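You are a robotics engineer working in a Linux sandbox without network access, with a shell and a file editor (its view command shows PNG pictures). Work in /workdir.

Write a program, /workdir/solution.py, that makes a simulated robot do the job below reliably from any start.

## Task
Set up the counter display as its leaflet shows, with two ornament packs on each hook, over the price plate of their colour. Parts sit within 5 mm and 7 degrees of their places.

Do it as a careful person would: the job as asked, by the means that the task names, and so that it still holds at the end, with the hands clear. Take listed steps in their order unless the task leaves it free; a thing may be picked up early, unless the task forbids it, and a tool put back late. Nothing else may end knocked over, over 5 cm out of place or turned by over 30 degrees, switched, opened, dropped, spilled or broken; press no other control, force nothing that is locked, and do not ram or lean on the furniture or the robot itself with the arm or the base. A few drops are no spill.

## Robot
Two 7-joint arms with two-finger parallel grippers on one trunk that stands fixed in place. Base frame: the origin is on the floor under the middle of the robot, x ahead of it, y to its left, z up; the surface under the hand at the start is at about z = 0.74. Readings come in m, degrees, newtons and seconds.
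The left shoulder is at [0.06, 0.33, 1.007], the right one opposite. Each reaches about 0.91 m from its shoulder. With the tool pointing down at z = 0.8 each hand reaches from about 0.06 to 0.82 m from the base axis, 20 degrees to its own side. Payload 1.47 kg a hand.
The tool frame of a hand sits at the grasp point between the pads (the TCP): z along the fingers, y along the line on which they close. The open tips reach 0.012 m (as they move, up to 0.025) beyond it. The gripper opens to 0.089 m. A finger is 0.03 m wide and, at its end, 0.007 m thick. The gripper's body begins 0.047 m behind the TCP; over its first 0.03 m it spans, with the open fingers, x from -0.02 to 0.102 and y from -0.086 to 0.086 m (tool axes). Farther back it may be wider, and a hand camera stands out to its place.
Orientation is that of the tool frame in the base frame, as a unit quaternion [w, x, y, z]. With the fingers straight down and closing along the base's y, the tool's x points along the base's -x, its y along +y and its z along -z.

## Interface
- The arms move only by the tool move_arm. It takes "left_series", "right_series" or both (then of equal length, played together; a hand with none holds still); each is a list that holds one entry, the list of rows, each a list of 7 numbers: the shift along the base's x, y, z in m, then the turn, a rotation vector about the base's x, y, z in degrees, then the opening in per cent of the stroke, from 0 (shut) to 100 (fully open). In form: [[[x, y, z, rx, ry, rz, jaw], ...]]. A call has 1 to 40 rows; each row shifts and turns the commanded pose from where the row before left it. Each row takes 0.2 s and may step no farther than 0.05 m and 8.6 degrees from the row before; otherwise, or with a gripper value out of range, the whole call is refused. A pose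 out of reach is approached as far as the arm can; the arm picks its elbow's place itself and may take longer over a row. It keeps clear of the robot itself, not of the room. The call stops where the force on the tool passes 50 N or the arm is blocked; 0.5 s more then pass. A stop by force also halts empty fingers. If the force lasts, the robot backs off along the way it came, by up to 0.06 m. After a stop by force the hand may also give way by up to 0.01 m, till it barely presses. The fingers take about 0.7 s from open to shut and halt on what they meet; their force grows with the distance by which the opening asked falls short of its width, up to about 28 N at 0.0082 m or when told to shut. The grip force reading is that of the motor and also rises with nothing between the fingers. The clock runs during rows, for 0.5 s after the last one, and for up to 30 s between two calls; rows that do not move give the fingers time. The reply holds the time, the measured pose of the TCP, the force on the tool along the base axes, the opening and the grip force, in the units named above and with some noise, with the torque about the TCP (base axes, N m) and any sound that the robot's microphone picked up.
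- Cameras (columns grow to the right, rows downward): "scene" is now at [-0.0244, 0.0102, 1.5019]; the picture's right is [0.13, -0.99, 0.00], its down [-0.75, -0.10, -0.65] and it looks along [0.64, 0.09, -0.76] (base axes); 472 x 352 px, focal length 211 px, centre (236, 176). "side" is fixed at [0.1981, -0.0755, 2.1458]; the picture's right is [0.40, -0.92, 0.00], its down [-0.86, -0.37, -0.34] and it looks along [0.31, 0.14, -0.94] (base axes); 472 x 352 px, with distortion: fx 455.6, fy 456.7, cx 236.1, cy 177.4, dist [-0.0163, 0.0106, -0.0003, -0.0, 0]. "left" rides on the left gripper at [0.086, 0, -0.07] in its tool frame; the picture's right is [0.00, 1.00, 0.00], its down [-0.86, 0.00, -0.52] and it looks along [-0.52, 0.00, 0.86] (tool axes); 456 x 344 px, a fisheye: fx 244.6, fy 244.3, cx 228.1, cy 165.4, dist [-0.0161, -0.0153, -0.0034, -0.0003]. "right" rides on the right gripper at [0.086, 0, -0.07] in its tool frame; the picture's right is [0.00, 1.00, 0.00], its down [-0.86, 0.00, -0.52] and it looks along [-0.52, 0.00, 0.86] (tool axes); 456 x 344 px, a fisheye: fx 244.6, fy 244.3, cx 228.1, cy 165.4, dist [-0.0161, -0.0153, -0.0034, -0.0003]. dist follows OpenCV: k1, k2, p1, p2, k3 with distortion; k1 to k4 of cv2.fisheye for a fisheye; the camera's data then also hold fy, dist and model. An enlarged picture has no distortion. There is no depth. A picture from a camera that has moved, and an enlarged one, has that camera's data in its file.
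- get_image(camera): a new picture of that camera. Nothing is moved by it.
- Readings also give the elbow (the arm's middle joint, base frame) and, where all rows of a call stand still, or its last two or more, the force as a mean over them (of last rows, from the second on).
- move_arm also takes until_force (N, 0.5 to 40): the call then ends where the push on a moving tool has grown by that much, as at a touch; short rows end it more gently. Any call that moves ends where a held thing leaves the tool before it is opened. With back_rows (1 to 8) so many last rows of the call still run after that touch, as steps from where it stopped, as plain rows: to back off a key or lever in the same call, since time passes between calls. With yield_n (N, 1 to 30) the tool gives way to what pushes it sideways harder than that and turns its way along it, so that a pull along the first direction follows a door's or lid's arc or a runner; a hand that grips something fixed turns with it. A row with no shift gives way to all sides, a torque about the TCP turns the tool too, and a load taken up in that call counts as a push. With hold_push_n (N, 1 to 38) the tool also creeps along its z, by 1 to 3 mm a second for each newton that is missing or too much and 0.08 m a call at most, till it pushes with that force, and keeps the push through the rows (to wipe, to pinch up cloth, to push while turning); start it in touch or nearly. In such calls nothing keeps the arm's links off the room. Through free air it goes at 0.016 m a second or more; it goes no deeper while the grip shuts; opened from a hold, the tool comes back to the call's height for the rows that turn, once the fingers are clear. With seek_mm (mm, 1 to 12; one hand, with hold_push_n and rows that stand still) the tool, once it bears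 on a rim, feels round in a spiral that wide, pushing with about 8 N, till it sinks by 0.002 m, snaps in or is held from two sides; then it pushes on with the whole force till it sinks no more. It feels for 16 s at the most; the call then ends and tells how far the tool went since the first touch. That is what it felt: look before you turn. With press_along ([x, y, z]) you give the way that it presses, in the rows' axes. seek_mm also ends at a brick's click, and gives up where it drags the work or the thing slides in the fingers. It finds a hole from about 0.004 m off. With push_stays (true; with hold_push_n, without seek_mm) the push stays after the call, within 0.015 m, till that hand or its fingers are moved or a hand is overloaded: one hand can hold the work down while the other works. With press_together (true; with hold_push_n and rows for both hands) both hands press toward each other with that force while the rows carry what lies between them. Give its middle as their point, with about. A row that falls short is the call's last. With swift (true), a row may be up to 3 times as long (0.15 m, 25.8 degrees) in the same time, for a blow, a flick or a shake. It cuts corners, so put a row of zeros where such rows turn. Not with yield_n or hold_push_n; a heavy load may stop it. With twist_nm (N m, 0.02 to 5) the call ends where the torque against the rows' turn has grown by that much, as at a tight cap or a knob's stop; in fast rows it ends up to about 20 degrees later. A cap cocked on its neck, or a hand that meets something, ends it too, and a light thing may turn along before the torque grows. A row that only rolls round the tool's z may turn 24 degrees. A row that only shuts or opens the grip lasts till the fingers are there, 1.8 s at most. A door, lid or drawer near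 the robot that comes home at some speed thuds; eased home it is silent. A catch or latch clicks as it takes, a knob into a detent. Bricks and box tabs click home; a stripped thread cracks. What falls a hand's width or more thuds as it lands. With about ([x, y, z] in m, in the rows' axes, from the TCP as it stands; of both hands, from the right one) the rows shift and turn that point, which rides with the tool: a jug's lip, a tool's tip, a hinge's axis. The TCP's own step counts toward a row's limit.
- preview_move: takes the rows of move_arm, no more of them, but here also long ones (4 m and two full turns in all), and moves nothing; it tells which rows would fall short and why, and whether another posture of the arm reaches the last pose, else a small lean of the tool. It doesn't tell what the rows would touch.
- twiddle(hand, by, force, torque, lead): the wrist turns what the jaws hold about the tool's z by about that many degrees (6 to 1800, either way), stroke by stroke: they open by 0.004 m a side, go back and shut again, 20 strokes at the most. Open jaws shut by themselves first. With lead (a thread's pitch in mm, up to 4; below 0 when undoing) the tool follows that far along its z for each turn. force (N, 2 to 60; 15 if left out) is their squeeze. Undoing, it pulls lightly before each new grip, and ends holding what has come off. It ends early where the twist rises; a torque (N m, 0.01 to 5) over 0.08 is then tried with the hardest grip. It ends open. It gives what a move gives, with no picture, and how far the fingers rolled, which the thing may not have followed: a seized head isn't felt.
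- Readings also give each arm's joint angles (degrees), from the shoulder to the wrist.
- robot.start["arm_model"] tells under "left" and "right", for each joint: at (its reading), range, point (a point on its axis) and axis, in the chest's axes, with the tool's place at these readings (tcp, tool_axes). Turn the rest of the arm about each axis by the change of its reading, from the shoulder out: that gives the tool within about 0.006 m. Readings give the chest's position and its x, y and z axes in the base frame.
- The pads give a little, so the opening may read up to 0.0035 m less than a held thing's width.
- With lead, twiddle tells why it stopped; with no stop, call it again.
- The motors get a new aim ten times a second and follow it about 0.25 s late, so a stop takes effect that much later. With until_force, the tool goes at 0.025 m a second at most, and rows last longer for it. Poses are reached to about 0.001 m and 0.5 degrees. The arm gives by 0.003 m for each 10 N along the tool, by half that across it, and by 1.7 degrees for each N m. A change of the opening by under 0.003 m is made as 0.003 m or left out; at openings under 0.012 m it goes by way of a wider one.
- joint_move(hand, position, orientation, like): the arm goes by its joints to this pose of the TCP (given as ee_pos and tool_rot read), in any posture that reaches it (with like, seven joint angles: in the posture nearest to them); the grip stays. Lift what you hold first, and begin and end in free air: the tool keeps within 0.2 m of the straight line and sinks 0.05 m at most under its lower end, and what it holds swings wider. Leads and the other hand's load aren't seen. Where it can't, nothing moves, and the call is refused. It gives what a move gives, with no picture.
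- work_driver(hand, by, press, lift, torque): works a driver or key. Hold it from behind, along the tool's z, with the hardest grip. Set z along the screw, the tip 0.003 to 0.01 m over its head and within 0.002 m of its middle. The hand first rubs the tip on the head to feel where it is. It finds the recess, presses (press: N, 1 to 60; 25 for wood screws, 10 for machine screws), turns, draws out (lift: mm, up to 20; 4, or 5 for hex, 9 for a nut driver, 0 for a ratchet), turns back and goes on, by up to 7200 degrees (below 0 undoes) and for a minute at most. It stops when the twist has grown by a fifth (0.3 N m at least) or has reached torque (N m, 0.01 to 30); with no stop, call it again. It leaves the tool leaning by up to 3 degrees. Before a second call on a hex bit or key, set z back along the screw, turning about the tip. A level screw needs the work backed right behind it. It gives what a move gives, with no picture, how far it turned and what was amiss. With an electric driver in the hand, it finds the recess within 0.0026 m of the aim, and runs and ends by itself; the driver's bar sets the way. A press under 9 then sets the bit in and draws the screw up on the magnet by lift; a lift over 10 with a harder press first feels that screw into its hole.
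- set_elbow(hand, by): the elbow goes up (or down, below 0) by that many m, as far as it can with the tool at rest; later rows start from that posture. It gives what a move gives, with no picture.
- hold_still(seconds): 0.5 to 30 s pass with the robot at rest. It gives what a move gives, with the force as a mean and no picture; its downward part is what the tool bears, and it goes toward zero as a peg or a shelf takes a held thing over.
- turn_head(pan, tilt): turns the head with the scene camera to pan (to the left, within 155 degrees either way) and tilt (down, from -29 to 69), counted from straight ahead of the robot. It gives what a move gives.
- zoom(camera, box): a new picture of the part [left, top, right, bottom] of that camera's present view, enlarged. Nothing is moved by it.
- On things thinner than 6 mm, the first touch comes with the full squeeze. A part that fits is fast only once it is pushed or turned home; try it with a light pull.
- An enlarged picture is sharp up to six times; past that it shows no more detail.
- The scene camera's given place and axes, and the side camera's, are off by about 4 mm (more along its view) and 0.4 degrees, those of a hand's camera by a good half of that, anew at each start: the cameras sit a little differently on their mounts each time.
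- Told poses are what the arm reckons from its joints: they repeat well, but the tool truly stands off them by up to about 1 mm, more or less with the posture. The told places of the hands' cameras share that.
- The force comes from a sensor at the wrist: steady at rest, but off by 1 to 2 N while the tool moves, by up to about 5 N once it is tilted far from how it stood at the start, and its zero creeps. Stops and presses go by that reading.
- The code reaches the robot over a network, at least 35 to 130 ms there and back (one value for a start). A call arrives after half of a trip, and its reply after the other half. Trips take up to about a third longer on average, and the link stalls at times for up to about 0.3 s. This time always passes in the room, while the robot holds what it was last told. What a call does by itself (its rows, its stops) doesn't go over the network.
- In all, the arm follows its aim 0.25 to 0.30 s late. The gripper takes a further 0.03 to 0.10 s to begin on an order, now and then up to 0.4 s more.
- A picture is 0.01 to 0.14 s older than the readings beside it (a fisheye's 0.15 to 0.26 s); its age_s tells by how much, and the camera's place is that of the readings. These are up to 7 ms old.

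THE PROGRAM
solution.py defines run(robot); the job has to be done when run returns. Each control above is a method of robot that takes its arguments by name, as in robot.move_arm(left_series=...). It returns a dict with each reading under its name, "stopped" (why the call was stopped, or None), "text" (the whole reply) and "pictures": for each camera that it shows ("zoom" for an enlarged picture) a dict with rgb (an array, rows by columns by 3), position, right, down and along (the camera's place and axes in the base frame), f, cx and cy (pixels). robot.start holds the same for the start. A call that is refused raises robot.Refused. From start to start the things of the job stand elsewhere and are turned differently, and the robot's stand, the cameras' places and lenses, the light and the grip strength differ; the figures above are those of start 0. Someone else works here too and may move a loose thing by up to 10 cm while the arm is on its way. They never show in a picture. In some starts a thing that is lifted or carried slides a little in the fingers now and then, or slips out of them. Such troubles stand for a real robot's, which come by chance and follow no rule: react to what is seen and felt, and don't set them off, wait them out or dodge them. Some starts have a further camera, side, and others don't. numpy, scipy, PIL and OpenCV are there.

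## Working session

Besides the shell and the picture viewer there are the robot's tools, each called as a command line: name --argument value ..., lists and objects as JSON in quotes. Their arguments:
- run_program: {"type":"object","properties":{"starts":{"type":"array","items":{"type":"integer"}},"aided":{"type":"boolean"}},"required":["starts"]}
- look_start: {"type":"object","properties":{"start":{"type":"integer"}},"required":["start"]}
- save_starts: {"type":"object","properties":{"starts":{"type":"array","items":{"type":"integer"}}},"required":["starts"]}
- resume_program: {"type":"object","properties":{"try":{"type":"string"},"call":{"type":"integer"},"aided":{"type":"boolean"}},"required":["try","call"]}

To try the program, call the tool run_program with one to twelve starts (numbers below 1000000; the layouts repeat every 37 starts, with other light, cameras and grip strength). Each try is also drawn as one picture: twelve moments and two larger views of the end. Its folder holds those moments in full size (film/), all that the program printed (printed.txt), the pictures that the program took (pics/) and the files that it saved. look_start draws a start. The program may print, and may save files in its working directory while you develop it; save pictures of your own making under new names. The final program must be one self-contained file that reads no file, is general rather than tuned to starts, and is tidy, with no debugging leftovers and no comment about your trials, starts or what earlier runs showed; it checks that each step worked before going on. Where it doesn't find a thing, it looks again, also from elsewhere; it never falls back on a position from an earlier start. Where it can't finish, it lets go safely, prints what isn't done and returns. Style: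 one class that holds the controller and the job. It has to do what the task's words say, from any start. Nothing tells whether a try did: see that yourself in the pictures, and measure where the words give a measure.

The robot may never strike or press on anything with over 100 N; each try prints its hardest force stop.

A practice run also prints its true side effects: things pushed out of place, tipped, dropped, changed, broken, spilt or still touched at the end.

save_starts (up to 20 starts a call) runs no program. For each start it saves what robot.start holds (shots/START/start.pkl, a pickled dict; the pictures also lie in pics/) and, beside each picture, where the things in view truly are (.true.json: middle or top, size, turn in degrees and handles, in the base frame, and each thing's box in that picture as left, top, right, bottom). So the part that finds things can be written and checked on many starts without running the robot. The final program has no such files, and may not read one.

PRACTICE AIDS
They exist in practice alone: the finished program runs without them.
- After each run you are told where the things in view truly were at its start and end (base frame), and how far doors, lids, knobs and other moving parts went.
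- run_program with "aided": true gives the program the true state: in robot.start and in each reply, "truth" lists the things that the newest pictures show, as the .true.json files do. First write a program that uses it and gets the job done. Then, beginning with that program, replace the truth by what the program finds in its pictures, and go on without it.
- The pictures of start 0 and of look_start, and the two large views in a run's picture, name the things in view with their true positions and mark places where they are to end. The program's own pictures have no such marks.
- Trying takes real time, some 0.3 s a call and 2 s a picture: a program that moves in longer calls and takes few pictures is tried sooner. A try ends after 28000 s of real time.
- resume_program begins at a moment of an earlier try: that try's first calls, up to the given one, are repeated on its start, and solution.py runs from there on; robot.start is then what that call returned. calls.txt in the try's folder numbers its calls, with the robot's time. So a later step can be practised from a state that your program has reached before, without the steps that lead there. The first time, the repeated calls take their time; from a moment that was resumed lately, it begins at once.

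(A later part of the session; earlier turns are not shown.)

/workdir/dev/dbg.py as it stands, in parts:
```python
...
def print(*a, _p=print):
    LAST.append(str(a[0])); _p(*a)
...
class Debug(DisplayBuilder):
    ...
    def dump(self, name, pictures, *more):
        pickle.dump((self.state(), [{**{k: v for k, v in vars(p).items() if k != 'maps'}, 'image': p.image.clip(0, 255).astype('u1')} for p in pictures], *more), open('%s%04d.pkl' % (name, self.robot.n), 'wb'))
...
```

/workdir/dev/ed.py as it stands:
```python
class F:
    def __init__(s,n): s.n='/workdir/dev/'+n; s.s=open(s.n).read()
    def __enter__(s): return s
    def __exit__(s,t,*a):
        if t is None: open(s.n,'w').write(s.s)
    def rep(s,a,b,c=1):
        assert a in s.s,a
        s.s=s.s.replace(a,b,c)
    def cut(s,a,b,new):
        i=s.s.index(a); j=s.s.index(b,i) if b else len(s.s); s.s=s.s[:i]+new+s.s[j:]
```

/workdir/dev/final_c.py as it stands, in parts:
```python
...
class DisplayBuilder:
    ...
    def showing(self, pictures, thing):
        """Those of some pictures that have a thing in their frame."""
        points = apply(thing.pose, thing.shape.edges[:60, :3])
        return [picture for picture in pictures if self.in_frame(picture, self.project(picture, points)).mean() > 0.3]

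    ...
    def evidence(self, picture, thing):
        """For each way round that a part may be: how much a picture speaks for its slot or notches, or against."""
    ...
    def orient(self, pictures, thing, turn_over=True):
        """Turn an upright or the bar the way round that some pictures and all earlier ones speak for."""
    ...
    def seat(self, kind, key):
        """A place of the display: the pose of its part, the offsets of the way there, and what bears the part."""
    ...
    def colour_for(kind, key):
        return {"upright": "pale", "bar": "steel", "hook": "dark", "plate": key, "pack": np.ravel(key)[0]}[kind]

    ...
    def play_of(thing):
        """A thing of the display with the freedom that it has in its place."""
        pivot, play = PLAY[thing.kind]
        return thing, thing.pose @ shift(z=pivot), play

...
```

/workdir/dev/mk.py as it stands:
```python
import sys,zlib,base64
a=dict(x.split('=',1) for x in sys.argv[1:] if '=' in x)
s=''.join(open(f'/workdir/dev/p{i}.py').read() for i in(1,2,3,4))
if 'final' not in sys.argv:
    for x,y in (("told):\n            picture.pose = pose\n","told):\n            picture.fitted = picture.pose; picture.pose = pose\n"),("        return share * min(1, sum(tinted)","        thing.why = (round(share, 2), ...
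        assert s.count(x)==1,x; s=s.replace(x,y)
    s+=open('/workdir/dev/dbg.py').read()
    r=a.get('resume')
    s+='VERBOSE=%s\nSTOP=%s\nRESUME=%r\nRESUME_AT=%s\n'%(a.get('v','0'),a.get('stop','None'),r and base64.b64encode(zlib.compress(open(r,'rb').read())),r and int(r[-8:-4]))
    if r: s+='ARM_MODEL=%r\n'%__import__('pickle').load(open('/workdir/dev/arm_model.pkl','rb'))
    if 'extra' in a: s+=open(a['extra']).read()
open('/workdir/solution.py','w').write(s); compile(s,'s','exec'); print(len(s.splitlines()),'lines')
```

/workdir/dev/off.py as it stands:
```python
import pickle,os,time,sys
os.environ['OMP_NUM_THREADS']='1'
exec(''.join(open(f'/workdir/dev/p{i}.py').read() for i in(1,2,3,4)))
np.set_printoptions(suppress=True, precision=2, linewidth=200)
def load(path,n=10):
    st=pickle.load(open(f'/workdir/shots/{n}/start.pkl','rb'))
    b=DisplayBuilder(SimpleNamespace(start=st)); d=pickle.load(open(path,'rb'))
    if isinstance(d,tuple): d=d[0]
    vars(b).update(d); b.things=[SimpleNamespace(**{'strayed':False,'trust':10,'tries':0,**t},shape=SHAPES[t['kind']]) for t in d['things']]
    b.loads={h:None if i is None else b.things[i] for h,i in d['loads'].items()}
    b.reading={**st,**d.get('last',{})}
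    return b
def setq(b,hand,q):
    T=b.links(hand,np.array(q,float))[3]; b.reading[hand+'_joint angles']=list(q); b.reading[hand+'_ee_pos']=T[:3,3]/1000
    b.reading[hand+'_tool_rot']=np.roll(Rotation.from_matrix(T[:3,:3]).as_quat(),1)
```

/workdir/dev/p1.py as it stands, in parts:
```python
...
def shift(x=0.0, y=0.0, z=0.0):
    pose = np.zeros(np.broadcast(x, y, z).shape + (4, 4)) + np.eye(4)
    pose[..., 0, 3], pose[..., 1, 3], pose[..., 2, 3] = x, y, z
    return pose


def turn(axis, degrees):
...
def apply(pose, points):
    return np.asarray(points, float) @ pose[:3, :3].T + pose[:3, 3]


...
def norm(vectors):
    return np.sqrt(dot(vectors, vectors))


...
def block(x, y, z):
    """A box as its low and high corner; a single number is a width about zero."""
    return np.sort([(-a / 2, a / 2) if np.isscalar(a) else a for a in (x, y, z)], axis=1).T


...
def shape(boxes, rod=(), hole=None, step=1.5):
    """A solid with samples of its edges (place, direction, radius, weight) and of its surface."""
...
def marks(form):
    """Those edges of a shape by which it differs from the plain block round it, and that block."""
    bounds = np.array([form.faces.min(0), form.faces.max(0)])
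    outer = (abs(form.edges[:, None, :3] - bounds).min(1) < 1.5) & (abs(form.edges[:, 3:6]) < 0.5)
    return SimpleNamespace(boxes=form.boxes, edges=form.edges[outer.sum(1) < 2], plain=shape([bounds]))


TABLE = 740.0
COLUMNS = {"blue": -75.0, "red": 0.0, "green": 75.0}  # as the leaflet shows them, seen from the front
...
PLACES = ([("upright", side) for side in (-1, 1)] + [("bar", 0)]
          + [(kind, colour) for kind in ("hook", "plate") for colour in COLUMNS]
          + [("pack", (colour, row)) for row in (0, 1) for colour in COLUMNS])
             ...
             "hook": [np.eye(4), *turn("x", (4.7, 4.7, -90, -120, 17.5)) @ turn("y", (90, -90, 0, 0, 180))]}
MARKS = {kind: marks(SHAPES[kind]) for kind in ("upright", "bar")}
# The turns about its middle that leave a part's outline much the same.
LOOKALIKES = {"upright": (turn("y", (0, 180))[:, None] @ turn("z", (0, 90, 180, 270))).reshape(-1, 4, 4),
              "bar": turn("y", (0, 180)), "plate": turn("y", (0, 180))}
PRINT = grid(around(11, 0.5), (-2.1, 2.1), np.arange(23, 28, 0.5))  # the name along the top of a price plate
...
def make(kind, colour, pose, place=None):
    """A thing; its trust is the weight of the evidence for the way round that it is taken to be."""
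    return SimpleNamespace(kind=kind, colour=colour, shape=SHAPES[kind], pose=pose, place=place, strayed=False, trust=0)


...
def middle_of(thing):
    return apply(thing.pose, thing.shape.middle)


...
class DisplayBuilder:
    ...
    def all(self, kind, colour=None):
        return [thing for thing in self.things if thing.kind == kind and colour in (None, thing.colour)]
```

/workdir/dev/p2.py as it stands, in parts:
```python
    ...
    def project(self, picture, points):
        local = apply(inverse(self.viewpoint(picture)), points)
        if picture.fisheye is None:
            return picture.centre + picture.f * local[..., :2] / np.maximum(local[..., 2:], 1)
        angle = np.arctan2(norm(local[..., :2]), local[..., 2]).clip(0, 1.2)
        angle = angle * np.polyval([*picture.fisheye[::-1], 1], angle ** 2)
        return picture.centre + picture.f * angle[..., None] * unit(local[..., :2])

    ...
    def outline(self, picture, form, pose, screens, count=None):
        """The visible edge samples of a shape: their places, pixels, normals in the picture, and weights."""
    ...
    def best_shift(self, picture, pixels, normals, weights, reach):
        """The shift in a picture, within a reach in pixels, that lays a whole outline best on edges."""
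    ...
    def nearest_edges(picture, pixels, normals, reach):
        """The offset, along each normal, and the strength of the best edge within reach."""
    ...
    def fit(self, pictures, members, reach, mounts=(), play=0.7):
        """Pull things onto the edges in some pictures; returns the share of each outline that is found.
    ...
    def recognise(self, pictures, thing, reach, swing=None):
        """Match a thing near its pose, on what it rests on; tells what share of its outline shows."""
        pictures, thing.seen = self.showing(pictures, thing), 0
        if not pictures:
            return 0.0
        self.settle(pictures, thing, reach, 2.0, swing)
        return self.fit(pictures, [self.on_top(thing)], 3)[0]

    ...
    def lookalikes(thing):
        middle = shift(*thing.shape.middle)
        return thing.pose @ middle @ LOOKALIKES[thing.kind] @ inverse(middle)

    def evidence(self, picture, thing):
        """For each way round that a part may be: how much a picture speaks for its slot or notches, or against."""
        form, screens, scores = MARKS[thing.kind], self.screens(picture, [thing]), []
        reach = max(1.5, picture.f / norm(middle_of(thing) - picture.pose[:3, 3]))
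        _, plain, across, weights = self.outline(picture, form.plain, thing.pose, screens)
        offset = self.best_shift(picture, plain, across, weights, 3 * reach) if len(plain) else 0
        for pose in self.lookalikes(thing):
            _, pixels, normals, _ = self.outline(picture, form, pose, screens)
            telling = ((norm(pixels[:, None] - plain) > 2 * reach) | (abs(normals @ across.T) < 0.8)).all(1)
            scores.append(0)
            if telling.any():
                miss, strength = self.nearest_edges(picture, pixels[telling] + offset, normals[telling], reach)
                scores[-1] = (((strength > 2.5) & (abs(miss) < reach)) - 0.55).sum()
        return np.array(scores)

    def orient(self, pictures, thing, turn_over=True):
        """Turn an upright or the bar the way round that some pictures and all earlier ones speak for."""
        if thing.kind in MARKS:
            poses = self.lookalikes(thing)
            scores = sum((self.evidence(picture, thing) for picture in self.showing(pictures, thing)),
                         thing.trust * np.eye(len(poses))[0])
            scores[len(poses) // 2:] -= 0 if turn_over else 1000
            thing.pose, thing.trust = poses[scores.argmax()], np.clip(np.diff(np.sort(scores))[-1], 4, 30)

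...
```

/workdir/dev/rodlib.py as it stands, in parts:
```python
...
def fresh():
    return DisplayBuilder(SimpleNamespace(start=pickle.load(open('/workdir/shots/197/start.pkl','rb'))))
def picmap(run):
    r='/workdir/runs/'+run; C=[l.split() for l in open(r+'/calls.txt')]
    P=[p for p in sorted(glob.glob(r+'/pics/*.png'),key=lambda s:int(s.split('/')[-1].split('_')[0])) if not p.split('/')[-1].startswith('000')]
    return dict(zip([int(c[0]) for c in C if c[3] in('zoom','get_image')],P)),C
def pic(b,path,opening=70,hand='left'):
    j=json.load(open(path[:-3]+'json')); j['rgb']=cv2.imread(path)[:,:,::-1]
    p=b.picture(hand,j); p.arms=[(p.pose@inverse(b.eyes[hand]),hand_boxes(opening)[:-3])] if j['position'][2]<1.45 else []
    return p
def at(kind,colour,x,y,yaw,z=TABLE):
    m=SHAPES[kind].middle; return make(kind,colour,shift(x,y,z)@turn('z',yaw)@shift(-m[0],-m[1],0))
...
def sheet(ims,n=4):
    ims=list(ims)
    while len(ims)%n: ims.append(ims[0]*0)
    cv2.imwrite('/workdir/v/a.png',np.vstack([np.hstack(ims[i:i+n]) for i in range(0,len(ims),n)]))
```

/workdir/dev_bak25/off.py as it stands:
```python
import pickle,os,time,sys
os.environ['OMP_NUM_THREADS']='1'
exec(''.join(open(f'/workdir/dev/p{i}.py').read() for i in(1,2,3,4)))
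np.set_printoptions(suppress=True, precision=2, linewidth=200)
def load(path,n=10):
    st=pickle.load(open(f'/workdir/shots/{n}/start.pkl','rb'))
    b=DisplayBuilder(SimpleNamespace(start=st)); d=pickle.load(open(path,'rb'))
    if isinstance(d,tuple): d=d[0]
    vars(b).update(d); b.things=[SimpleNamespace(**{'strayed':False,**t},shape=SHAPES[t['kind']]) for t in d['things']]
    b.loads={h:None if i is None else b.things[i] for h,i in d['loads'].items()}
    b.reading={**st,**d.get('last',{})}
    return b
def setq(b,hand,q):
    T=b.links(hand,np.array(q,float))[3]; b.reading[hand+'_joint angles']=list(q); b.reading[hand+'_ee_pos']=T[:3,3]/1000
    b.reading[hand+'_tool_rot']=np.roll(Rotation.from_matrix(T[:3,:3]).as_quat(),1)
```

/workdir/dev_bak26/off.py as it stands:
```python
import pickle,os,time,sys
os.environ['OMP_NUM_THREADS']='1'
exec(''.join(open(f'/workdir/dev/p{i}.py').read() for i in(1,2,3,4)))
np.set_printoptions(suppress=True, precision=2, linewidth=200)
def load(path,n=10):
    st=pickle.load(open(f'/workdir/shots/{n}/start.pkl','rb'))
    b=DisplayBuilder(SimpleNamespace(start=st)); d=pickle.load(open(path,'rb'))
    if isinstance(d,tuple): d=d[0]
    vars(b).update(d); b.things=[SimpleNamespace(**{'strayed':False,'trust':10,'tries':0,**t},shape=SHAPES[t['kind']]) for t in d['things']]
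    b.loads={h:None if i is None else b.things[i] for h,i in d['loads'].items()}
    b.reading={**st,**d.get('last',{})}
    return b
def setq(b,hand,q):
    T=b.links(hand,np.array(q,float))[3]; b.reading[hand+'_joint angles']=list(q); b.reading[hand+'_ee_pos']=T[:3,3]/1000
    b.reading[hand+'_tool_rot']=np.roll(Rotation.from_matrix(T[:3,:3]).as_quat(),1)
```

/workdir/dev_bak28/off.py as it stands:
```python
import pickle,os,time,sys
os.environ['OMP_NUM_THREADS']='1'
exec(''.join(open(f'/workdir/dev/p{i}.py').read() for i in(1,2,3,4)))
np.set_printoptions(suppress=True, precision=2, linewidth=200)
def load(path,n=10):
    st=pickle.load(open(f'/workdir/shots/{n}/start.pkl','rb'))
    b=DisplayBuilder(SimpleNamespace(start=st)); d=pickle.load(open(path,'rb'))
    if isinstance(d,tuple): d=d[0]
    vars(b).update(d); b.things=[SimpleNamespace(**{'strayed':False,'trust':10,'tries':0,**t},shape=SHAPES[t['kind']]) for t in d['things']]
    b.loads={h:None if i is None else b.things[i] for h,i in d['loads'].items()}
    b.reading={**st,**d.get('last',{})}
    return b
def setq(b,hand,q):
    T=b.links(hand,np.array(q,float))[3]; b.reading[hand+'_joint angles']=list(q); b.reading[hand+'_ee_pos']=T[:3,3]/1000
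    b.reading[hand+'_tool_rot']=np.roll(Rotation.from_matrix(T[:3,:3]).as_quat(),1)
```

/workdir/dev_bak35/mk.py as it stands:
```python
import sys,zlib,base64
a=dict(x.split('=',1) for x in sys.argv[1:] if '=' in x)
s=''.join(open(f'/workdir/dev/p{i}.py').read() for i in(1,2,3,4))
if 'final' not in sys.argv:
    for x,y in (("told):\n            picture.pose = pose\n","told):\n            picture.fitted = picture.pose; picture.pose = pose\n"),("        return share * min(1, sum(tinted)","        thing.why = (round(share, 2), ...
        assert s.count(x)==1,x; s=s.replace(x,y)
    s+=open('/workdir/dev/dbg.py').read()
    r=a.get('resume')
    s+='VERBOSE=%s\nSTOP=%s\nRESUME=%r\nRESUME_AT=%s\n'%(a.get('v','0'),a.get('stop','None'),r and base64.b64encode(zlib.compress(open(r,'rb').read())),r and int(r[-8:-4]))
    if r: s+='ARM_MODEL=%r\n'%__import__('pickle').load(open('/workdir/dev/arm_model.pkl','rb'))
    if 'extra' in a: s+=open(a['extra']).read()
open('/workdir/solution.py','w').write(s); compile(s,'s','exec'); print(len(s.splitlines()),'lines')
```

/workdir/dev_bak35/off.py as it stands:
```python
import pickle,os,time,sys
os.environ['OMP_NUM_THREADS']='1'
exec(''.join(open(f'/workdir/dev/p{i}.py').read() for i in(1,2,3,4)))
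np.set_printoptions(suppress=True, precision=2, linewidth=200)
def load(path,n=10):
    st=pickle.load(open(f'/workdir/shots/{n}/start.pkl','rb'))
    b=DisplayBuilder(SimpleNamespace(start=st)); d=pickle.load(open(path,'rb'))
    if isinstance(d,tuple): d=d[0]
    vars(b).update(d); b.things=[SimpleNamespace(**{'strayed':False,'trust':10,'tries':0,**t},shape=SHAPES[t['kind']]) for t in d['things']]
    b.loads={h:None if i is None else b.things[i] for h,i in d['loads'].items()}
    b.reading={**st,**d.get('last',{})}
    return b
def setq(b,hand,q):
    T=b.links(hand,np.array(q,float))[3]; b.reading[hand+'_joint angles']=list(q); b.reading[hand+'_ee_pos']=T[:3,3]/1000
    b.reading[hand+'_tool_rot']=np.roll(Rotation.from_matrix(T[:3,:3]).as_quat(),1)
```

View /workdir/v/a.png

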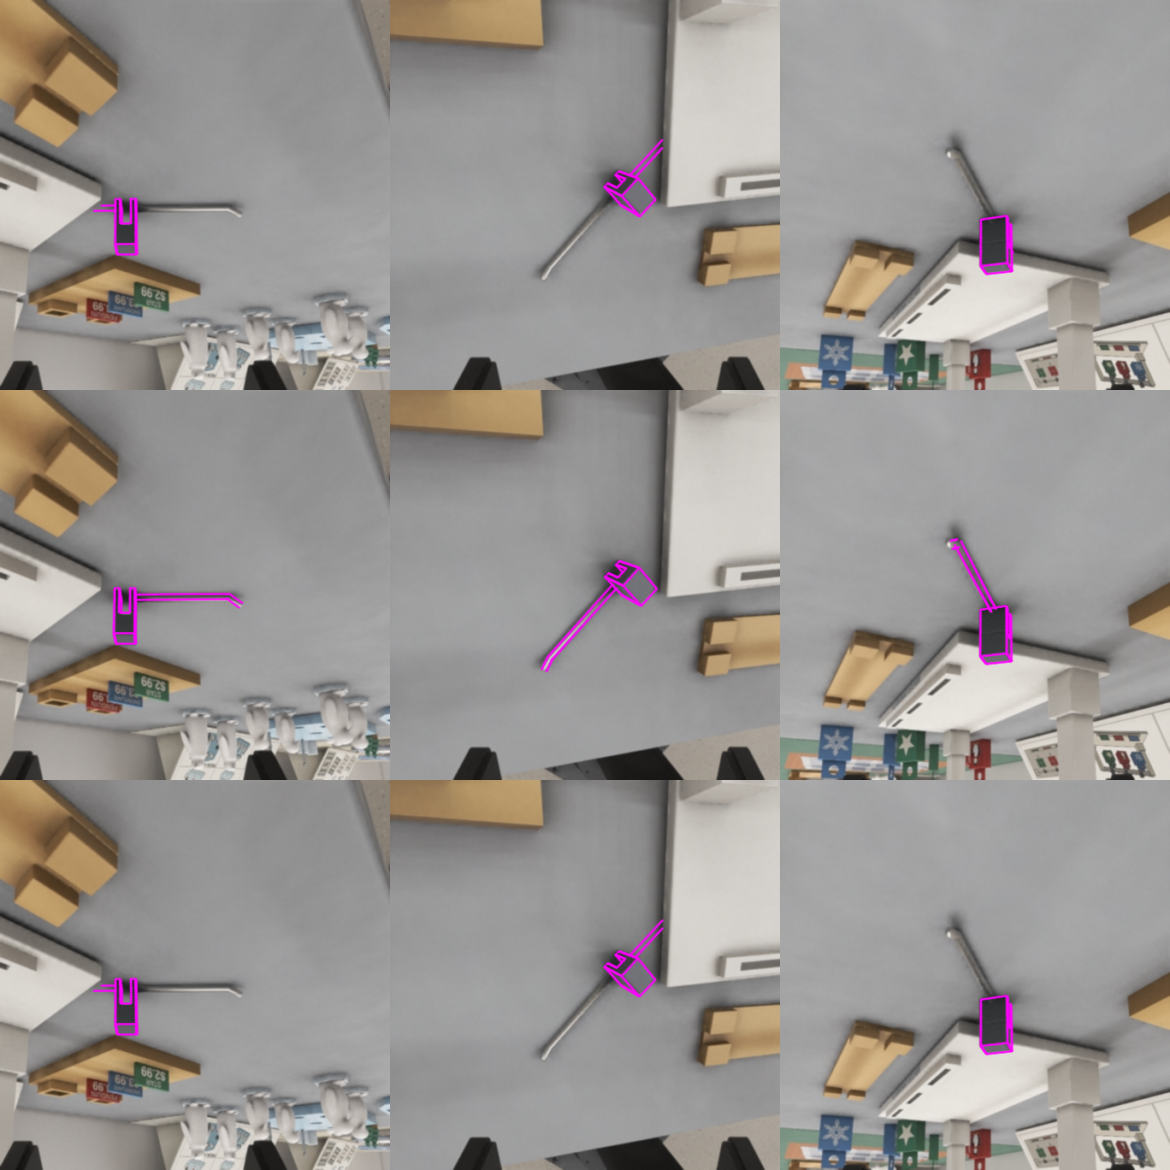

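```bash
cd /workdir/dev; python3 - <<'E'
from ed import F
with F('p1.py') as f:
    f.rep('''    """Those edges of a shape by which it differs from the plain block round it, and that block."""
''','''    """Those edges of a shape by which it differs from a plain one, and that: without its rod, or a full block."""
    if form.edges[:, 6].any():
        return SimpleNamespace(boxes=form.boxes, edges=form.edges[form.edges[:, 6] != 0], plain=shape(form.boxes))
''')
    f.rep('for kind in ("upright", "bar")}','for kind in ("upright", "bar", "hook")}')
    f.rep('"bar": turn("y", (0, 180)), "plate": turn("y", (0, 180))}','"bar": turn("y", (0, 180)), "hook": turn("z", (0, 180)), "plate": turn("y", (0, 180))}')
with F('p2.py') as f:
    f.rep("how much a picture speaks for its slot or notches, or against.","how much a picture speaks for its slot, notches or rod.")
    f.rep("Turn an upright or the bar the way round","Turn an upright, the bar or a hook the way round")
    f.rep("scores[len(poses) // 2:] -= 0 if turn_over else 1000","scores[poses[:, 2, 2] < 0] -= 0 if turn_over else 1000")
E
ls /workdir/shots | sort -n | tr '\n' ' '; python3 - <<'E'
import json
j=json.load(open('/workdir/shots/197/pics/000_scene.true.json')); print([x for x in (j if isinstance(j,list) else j.get('things',j)) if 'hook' in str(x)][:1])
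E
cat > t_rod.py <<'E'
exec(open('rodlib.py').read())
def detail(b,p,t):
    form,screens,out=MARKS['hook'],b.screens(p,[t]),[]
    reach=max(1.5,p.f/norm(middle_of(t)-p.pose[:3,3])); _,plain,across,w=b.outline(p,form.plain,t.pose,screens)
    off=b.best_shift(p,plain,across,w,3*reach) if len(plain) else 0
    for pose in b.lookalikes(t):
        _,px,nm,_=b.outline(p,form,pose,screens); tell=((norm(px[:,None]-plain)>2*reach)|(abs(nm@across.T)<0.8)).all(1)
        if not tell.any(): out+=[0,0]; continue
        miss,s=b.nearest_edges(p,px[tell]+off,nm[tell],reach); out+=[int(((s>2.5)&(abs(miss)<reach)).sum()),int(tell.sum())]
    return out
rows=[]
for run in sys.argv[2:]:
    n=int(run.split('start')[1]); T={}
    for f in glob.glob('/workdir/shots/%d/pics/*.true.json'%(n%37)):
        j=json.load(open(f))
        for x in (j if isinstance(j,list) else j['things']): T[x['name'],tuple(x['middle'])]=x
    yaw=lambda x:[v for k,v in x.items() if k.startswith('turn')][0]
    base=[x for x in T.values() if x['name']=='display base'][0]; b=fresh(); M,C=picmap(run)
    b.things=[at('base','white',*1000*np.array(base['middle'][:2]),yaw(base))]
    for k in PLACES[:3]: b.things.append(make(k[0],b.colour_for(*k),b.seat(*k)[0],k[1]))
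    cands=[('look',shift(*1000*np.array(x['middle'][:2]),TABLE)@turn('z',yaw(x))@shift(y=34)) for x in T.values() if x['name']=='bar hook']
    cands+=[(tag,shift(z=dz)@b.seat('hook',c)[0]) for c in COLUMNS for tag,dz in(('seat',0),('held',27.6))]
    J={c:json.load(open(p[:-3]+'json')) for c,p in M.items() if 80<c<380}
    for c,j in J.items():
        if j['position'][2]>1.45: continue
        k=0
        while C[c-2-k][3]=='zoom': k+=1
        prev=C[c-2-k][3]; after=0
        while C[c+after][3]=='zoom': after+=1
        group=k+after+1; eye=1000*np.array(j['position'])
        for tag,pose in cands:
            if tag=='look' and not(group==2 and k==0 and prev!='hold_still' and norm(eye-pose[:3,3])<210): continue
            if tag=='seat' and not(group==2 and prev=='move_arm'): continue
            if tag=='held' and not(group==4 and prev=='hold_still'): continue
            own=norm(eye-pose[:3,3])<135
            p=pic(b,M[c],12.5 if tag=='held' and own else 26); t=make('hook','dark',pose)
            if tag!='held' or k<2:
                u=b.project(p,apply(pose,(0,0,0) if tag=='held' else (0,-33,10)))
                if norm(u-p.size/2)>0.22*p.size[0]: continue
            elif norm(eye-last[0])>1 and norm(eye-last[1])>1 or norm(pose[:3,3]-last[2])>1: continue
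            s=b.recognise([p],t,14,swing=12) if tag=='look' else b.fit([p],[b.play_of(t)],6,play=1.0)[0]
            if tag=='held' and k==0: last=[eye,eye,pose[:3,3]]
            if tag=='held' and k==1 and 'last' in globals(): last[1]=eye
            if s>0.5: rows.append((run,c,tag,round(s,2),*detail(b,p,t))); print(*rows[-1],flush=True)
pickle.dump(rows,open(sys.argv[1],'wb'))
E
sed -i 's/^rows=\[\]/rows=[]; last=[np.zeros(3)]*3/' t_rod.py; timeout 200 python3 t_rod.py /tmp/r0.pkl 037_start207
```

```text
0 1 2 3 4 5 6 7 8 9 10 11 12 13 14 15 16 17 18 19 20 21 22 23 24 25 26 27 28 29 30 31 32 33 34 35 36 197 [{'name': 'bar hook', 'centre': [0.645, 0.415, 0.755], 'size': [0.016, 0.081, 0.031], 'yaw': -107.0, 'tilt': 0, 'foot_top_z': [0.739, 0.77]}]Traceback (most recent call last):
  File "/workdir/dev/t_rod.py", line 16, in <module>
    for x in (j if isinstance(j,list) else j['things']): T[x['name'],tuple(x['middle'])]=x
                                                                           ~^^^^^^^^^^
KeyError: 'middle'
```

```bash
cd /workdir/dev; sed -i "s/\['middle'\]/['centre']/g; s/^    yaw=lambda x:.*/    yaw=lambda x:x['yaw']/" t_rod.py; sed -i "s/T\[x\['name'\],tuple(x\['centre'\])\]=x/T[x['name'],tuple(x.get('centre',()))]=x/" t_rod.py; time timeout 200 python3 t_rod.py /tmp/r0.pkl 037_start207
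```

```text
037_start207 225 look 0.89 127 134 0 52
037_start207 242 held 0.91 96 96 6 60
037_start207 243 held 0.62 82 82 22 98
037_start207 244 held 0.8 127 134 55 134
037_start207 245 held 0.68 135 136 56 117
037_start207 252 seat 0.89 133 134 0 50
037_start207 253 seat 0.78 132 136 81 108
037_start207 277 held 0.88 89 90 0 64
037_start207 278 held 0.66 80 80 21 87
037_start207 279 held 0.89 95 96 0 136
037_start207 280 held 0.63 108 121 58 123
037_start207 287 seat 0.9 112 120 0 48
037_start207 288 seat 0.79 133 136 25 48
037_start207 294 look 0.72 127 136 0 50
037_start207 343 held 0.89 42 54 0 13
037_start207 344 held 0.69 65 73 5 90
037_start207 345 held 0.79 75 90 11 81
037_start207 346 held 0.77 95 115 8 120
037_start207 353 seat 0.87 123 134 0 52
037_start207 354 seat 0.65 101 136 22 35
real	0m7.962s
user	0m7.750s
sys	0m0.176s
```

```bash
cd /workdir/dev; R=$(cd ../runs; for r in 029_* 030_* 035_* 037_*; do [ -f $r/calls.txt ] && [ $r != 035_start197 ] && [ $r != 037_start236 ] && echo $r; done); A=$(echo "$R" | awk 'NR%2'); B=$(echo "$R" | awk 'NR%2==0')
timeout 500 python3 t_rod.py /tmp/ra.pkl $A > /tmp/ra.txt 2>&1 & timeout 500 python3 t_rod.py /tmp/rb.pkl $B > /tmp/rb.txt 2>&1; wait; tail -n2 /tmp/ra.txt /tmp/rb.txt
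cat > t_rod2.py <<'E'
import pickle,numpy as np,itertools
R=pickle.load(open('/tmp/ra.pkl','rb'))+pickle.load(open('/tmp/rb.pkl','rb'))
for tag in('look','held','seat'):
    X=[r for r in R if r[2]==tag]; G=[]
    for r in X:
        if G and G[-1][-1][0]==r[0] and r[1]-G[-1][0][1]<4: G[-1].append(r)
        else: G.append([r])
    S=np.array([np.sum([r[4:] for r in g],0) for g in G]); m=(S[:,0]-.55*S[:,1])-(S[:,2]-.55*S[:,3])
    print(tag,len(G),'true share pct',np.percentile(S[:,0]/S[:,1].clip(1),[0,5,50]).round(2),'false',np.percentile(S[:,2]/S[:,3].clip(1),[50,95,100]).round(2),'margin',np.sort(m)[:8].round(),np.median(m).round())
    for k in m.argsort()[:3]: print('   ',G[k])
E
python3 t_rod2.py
```

```text
==> /tmp/ra.txt <==
037_start243 337 seat 0.84 126 130 0 51
037_start243 338 seat 0.81 124 136 15 32

==> /tmp/rb.txt <==
037_start241 298 seat 0.93 127 133 3 48
037_start241 299 seat 0.82 0 0 54 136
look 79 true share pct [0.68 0.74 0.95] false [0.   0.08 0.34] margin [49. 49. 49. 51. 51. 53. 57. 61.] 80.0
    [('037_start234', 306, 'look', np.float64(0.63), 95, 134, 3, 56)]
    [('037_start241', 235, 'look', np.float64(0.69), 91, 134, 0, 58)]
    [('037_start231', 281, 'look', np.float64(0.77), 113, 136, 13, 44)]
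held 84 true share pct [0.74 0.78 0.9 ] false [0.29 0.55 0.59] margin [ 42.  56.  72.  84.  92.  92.  97. 112.] 189.0
    [('037_start240', 309, 'held', np.float64(0.59), 88, 115, 32, 89)]
    [('037_start231', 261, 'held', np.float64(0.88), 39, 52, 0, 15), ('037_start231', 263, 'held', np.float64(0.76), 84, 95, 45, 92)]
    [('029_start144', 247, 'held', np.float64(0.94), 64, 64, 0, 12), ('029_start144', 248, 'held', np.float64(0.65), 69, 83, 60, 102), ('029_start144', 249, 'held', np.float64(0.87), 100, 100, 50, 99), ('029_start144', 250, 'held', np.float64(0.75), 50, 136, 72, 117)]
seat 92 true share pct [0.   0.14 0.96] false [0.18 0.41 0.51] margin [-17.  -2.   3.   4.   5.   7.  16.  17.] 138.0
    [('037_start208', 182, 'seat', np.float64(0.61), 0, 53, 10, 41)]
    [('030_start190', 185, 'seat', np.float64(0.59), 5, 49, 9, 52)]
    [('030_start191', 84, 'seat', np.float64(0.51), 3, 26, 28, 77)]
```

```bash
cd /workdir/dev; sed -i 's/X=\[r for r in R if r\[2\]==tag\]/X=[r for r in R if r[2]==tag and r[1]>205]/; s/argsort()\[:3\]/argsort()[:4]/' t_rod2.py; python3 t_rod2.py | grep -A4 ^seat | sed 's/np.float64//g'
cat > t_rod3.py <<'E'
exec(open('t_236.py').read().split("A=np.zeros")[0])
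wrong=shift(584.4,265,740)@turn('z',45.5); t=make('hook','dark',wrong); b.fit(pics,[(t,shift(*middle_of(t)),(5,5,5,8,8,8))],3)
print('examine',sum(b.evidence(p,t) for p in pics)); b.orient(pics,t); print(t.pose[:3,1],t.trust)
t.pose=wrong; p=pic(b,M[292],26); print('look',b.recognise([p],t,14,swing=12),b.evidence(p,t))
t=make('hook','dark',shift(z=27.6)@b.seat('hook','green')[0]); P=[pic(b,M[n],12.5 if n%2==0 else 70) for n in(312,313,314,315)]
for p in P: u=t.pose; s=b.fit([p],[b.play_of(t)],6,play=1); print('held',s,b.evidence(p,t)); t.pose=u
t=make('hook','dark',b.seat('hook','green')[0]); P=[pic(b,M[n],20) for n in(322,323)]
for p in P: u=t.pose; s=b.fit([p],[b.play_of(t)],6,play=1); print('seat',s,b.evidence(p,t)); t.pose=u
# the survey's mosaics
out=[]
for d in sorted(glob.glob('/workdir/runs/02[0-8]_start*'))[::2]+sorted(glob.glob('/workdir/runs/03[14]_start*')):
    S=[s for s in sorted(glob.glob(d+'/search*.pkl')) if 70<int(s[-8:-4])<100]; sts=sorted(glob.glob(d+'/state*.pkl'))
    if not S or not sts or int(sts[0][-8:-4])>125: continue
    b=load(sts[0]); pics=[SimpleNamespace(**{'fisheye':None,**q,'maps':{},'image':q['image'].astype('u2')*256}) for q in pickle.load(open(S[0],'rb'))[1]]
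    for t in b.all('hook'):
        e=sum((b.evidence(p,t) for p in b.showing(pics,t)),np.zeros(2)); out.append((round(e[0]-e[1]),d[-11:],e.round()))
out.sort(key=lambda e:e[0]); print(len(out),out[:6],out[len(out)//2])
E
timeout 560 python3 t_rod3.py
```

```text
seat 85 true share pct [0.16 0.82 0.96] false [0.18 0.4  0.51] margin [  7.  21.  50.  70.  81.  91.  98. 101.] 140.0
    [('030_start188', 234, 'seat', (0.62), 11, 52, 5, 53)]
    [('037_start243', 234, 'seat', (0.68), 22, 134, 0, 133)]
    [('029_start147', 374, 'seat', (0.88), 102, 102, 1, 10)]
    [('030_start186', 248, 'seat', (0.67), 4, 36, 5, 34), ('030_start186', 248, 'seat', (0.67), 93, 134, 20, 133)]
examine [-11.5 106.7]
[ 0.71 -0.7   0.01] 30.0
look 0.6994061001123545 [-18.1   19.85]
held [0.67] [-24.05   4.75]
held [0.4] [-31.8   20.65]
held [0.45] [-48.7   29.75]
held [0.45] [-21.8  15.7]
seat [0.56] [-72.7  24.3]
seat [0.66] [7.2  7.35]
72 [(-15, '/026_start3', array([-146., -131.])), (-14, '/025_start3', array([-146., -132.])), (-13, '31_start189', array([-272., -258.])), (29, '024_start41', array([-193., -222.])), (67, '27_start129', array([-225., -293.])), (96, '/026_start7', array([ 16., -80.]))] (254, '27_start133', array([ 107., -147.]))
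```

```bash
cd /workdir/dev; cat > t_rod4.py <<'E'
exec(open('rodlib.py').read())
ims=[]
for d in ('026_start3','031_start189','024_start41','027_start129'):
    n=int(d.split('start')[1]); d='/workdir/runs/'+d
    S=[s for s in sorted(glob.glob(d+'/search*.pkl')) if 70<int(s[-8:-4])<100]; sts=sorted(glob.glob(d+'/state*.pkl'))
    b=load(sts[0]); pics=[SimpleNamespace(**{'fisheye':None,**q,'maps':{},'image':q['image'].astype('u2')*256}) for q in pickle.load(open(S[0],'rb'))[1]]
    T={tuple(x['centre']):x['yaw'] for f in glob.glob('/workdir/shots/%d/pics/*.true.json'%(n%37)) for j in [json.load(open(f))] for x in (j if isinstance(j,list) else j['things']) if x['name']=='bar hook'}
    print(d[-11:],T)
    for t in b.all('hook'):
        sh=b.showing(pics,t); e=[b.evidence(p,t).round() for p in sh]; print('  ',apply(t.pose,(0,-34,15)).round(),round(np.degrees(np.arctan2(t.pose[1,0],t.pose[0,0]))),t.strayed,*e)
        if sum(e)[0]<-100:
            for p in (sh+sh)[:4]:
                u=b.project(p,middle_of(t)); w=int(90*p.f/norm(middle_of(t)-p.pose[:3,3])); im=np.ascontiguousarray((p.image[:,:,::-1]>>8).astype('u1'))
                k=300/(2*w); im=cv2.warpAffine(im,np.array([[k,0,150-k*u[0]],[0,k,150-k*u[1]]]),(300,300))
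                for q in b.outline(p,t.shape,t.pose,b.screens(p,[t]))[1][::5]: cv2.circle(im,tuple(((q-.5-u)*k+150).astype(int)),1,(255,0,255),-1)
                ims.append(im)
sheet(ims)
E
timeout 300 python3 t_rod4.py
```

```text
/026_start3 {(0.796, -0.014, 0.755): 29.0, (0.88, 0.358, 0.755): -180.0, (0.619, 0.408, 0.755): -170.0}
   [ 600. -304.  755.] 133 False [-71. -75.] [-75. -56.]
   [620. 408. 755.] -171 False [ 57. -48.] [ 53. -50.] [ 39. -44.]
   [880. 358. 755.] 179 False [ 31. -17.] [ 18. -50.] [ 52. -52.] [9. 0.]
31_start189 {(0.69, 0.026, 0.755): 172.0, (0.425, 0.202, 0.755): 151.0, (0.527, 0.262, 0.755): 88.0}
   [473.  92. 755.] 0 False [-75. -72.] [-75. -71.] [-47. -75.] [-75. -41.]
   [425. 201. 755.] 151 False [ 46. -68.] [ 32. -75.] [26.  0.] [ -5. -46.]
   [526. 262. 755.] 88 False [ 41. -68.] [ 46. -73.] [51.  0.] [ -1. -71.]
024_start41 {(0.69, 0.026, 0.755): 172.0, (0.425, 0.202, 0.755): 151.0, (0.527, 0.262, 0.755): 88.0}
   [426. 202. 755.] 151 False [ 50. -73.] [ 38. -53.] [10.  0.]
   [476.  91. 755.] 1 False [-75. -72.] [-52. -75.] [-66. -75.]
   [527. 261. 755.] 87 False [ 37. -69.] [ 51. -69.] [53.  0.]
27_start129 {(0.741, 0.122, 0.755): 21.0, (0.453, 0.222, 0.755): -25.0, (0.54, 0.059, 0.755): -175.0}
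   [452. 222. 755.] -25 False [ 47. -25.] [ 27. -50.]
   [ 574. -227.  755.] -45 False [-60. -70.] [-35. -75.] [-63. -75.] [-67. -73.]
   [540.  59. 755.] -175 False [ 60. -68.] [  0. -33.] [  5. -74.] [ -8. -67.]
```

View /workdir/v/a.png

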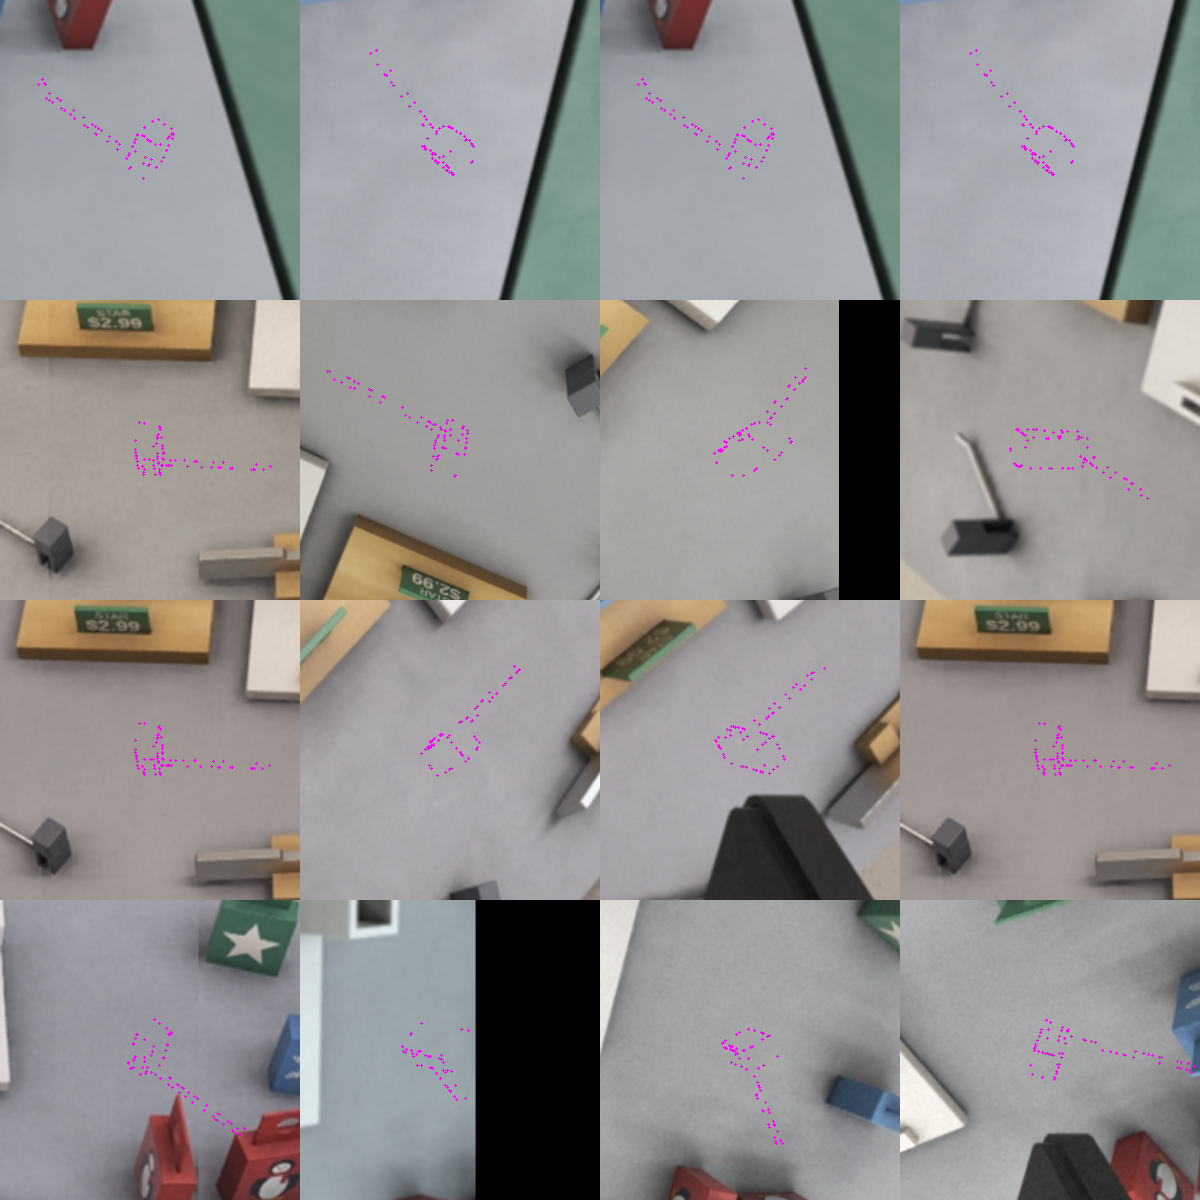

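```bash
cd /workdir/dev; python3 mk.py final; cp ../solution.py final_d.py; diff final_c.py final_d.py; awk 'length>120{print "long line "FNR}' ../solution.py; grep -nE "open\(|pickle|imwrite|truth|VERBOSE|start [0-9]|trial|debug" ../solution.py; grep -n "^class \|^def run\|^import\|^from" ../solution.py; grep -n "#" ../solution.py | grep -v -- "-----" | cut -d'#' -f2-; timeout 300 python3 t_mem.py ../solution.py | tail -21 | sed -n '1p;17,19p'; md5sum ../solution.py
```

```text
2062 lines
161c161,163
<     """Those edges of a shape by which it differs from the plain block round it, and that block."""
---
>     """Those edges of a shape by which it differs from a plain one, and that: without its rod, or a full block."""
>     if form.edges[:, 6].any():
>         return SimpleNamespace(boxes=form.boxes, edges=form.edges[form.edges[:, 6] != 0], plain=shape(form.boxes))
222c224
< MARKS = {kind: marks(SHAPES[kind]) for kind in ("upright", "bar")}
---
> MARKS = {kind: marks(SHAPES[kind]) for kind in ("upright", "bar", "hook")}
225c227
<               "bar": turn("y", (0, 180)), "plate": turn("y", (0, 180))}
---
>               "bar": turn("y", (0, 180)), "hook": turn("z", (0, 180)), "plate": turn("y", (0, 180))}
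772c774
<         """For each way round that a part may be: how much a picture speaks for its slot or notches, or against."""
---
>         """For each way round that a part may be: how much a picture speaks for its slot, notches or rod."""
787c789
<         """Turn an upright or the bar the way round that some pictures and all earlier ones speak for."""
---
>         """Turn an upright, the bar or a hook the way round that some pictures and all earlier ones speak for."""
792c794
<             scores[len(poses) // 2:] -= 0 if turn_over else 1000
---
>             scores[poses[:, 2, 2] < 0] -= 0 if turn_over else 1000
7:from collections import Counter
8:from itertools import product
9:from types import SimpleNamespace
11:import cv2
12:import numpy as np
13:from scipy.sparse.csgraph import dijkstra
14:from scipy.spatial import KDTree
15:from scipy.spatial.transform import Rotation
315:class Setback(Exception):
319:class DisplayBuilder:
2061:def run(robot):
 the few short edges tell as much as the long ones
 as the leaflet shows them, seen from the front
 how deep each part goes into its seat
 so near to home, it is past the mouth
 How widely to feel for the mouth: along the part's x and y, and about its z.
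 Where each part meets what bears it, and how far round that to look.
 The height about which each part rocks in its place, and how far it may shift and turn there.
 of a hand's camera, and of the head's
 The leaflet is found by its printed frame; the board to keep clear of stands a little before that outline.
 The attitudes in which things rest, where upright is not the only one.
 The turns about its middle that leave a part's outline much the same.
 the name along the top of a price plate
 where the play of the display can bring the tip of a hook
 the share of its outline that a thing has to show
 more of these, as they have doubles
 the steps of a stored picture for each grey level of the camera
 Ways to hold each part: the axis on which the fingers close, the width there, where the pads go, and a cost.
 the way down onto the work top
 steps that may be spent on one place of the display, and with one grip
 whether to leave the hooks their room to sway, and the fingers ample slack
 the hands' poses at their work since a place was last filled
 it mirrors the wood that it rests on
 a leaning bar gives way
end 203 280 19 things 25 s
hook dark [516.5  243.46 755.1 ]
hook dark [455.43 338.59 755.1 ]
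hook dark [677.35 405.09 755.1 ]
81c3bdf6c826f150feea36baea3b56c9  ../solution.py
```

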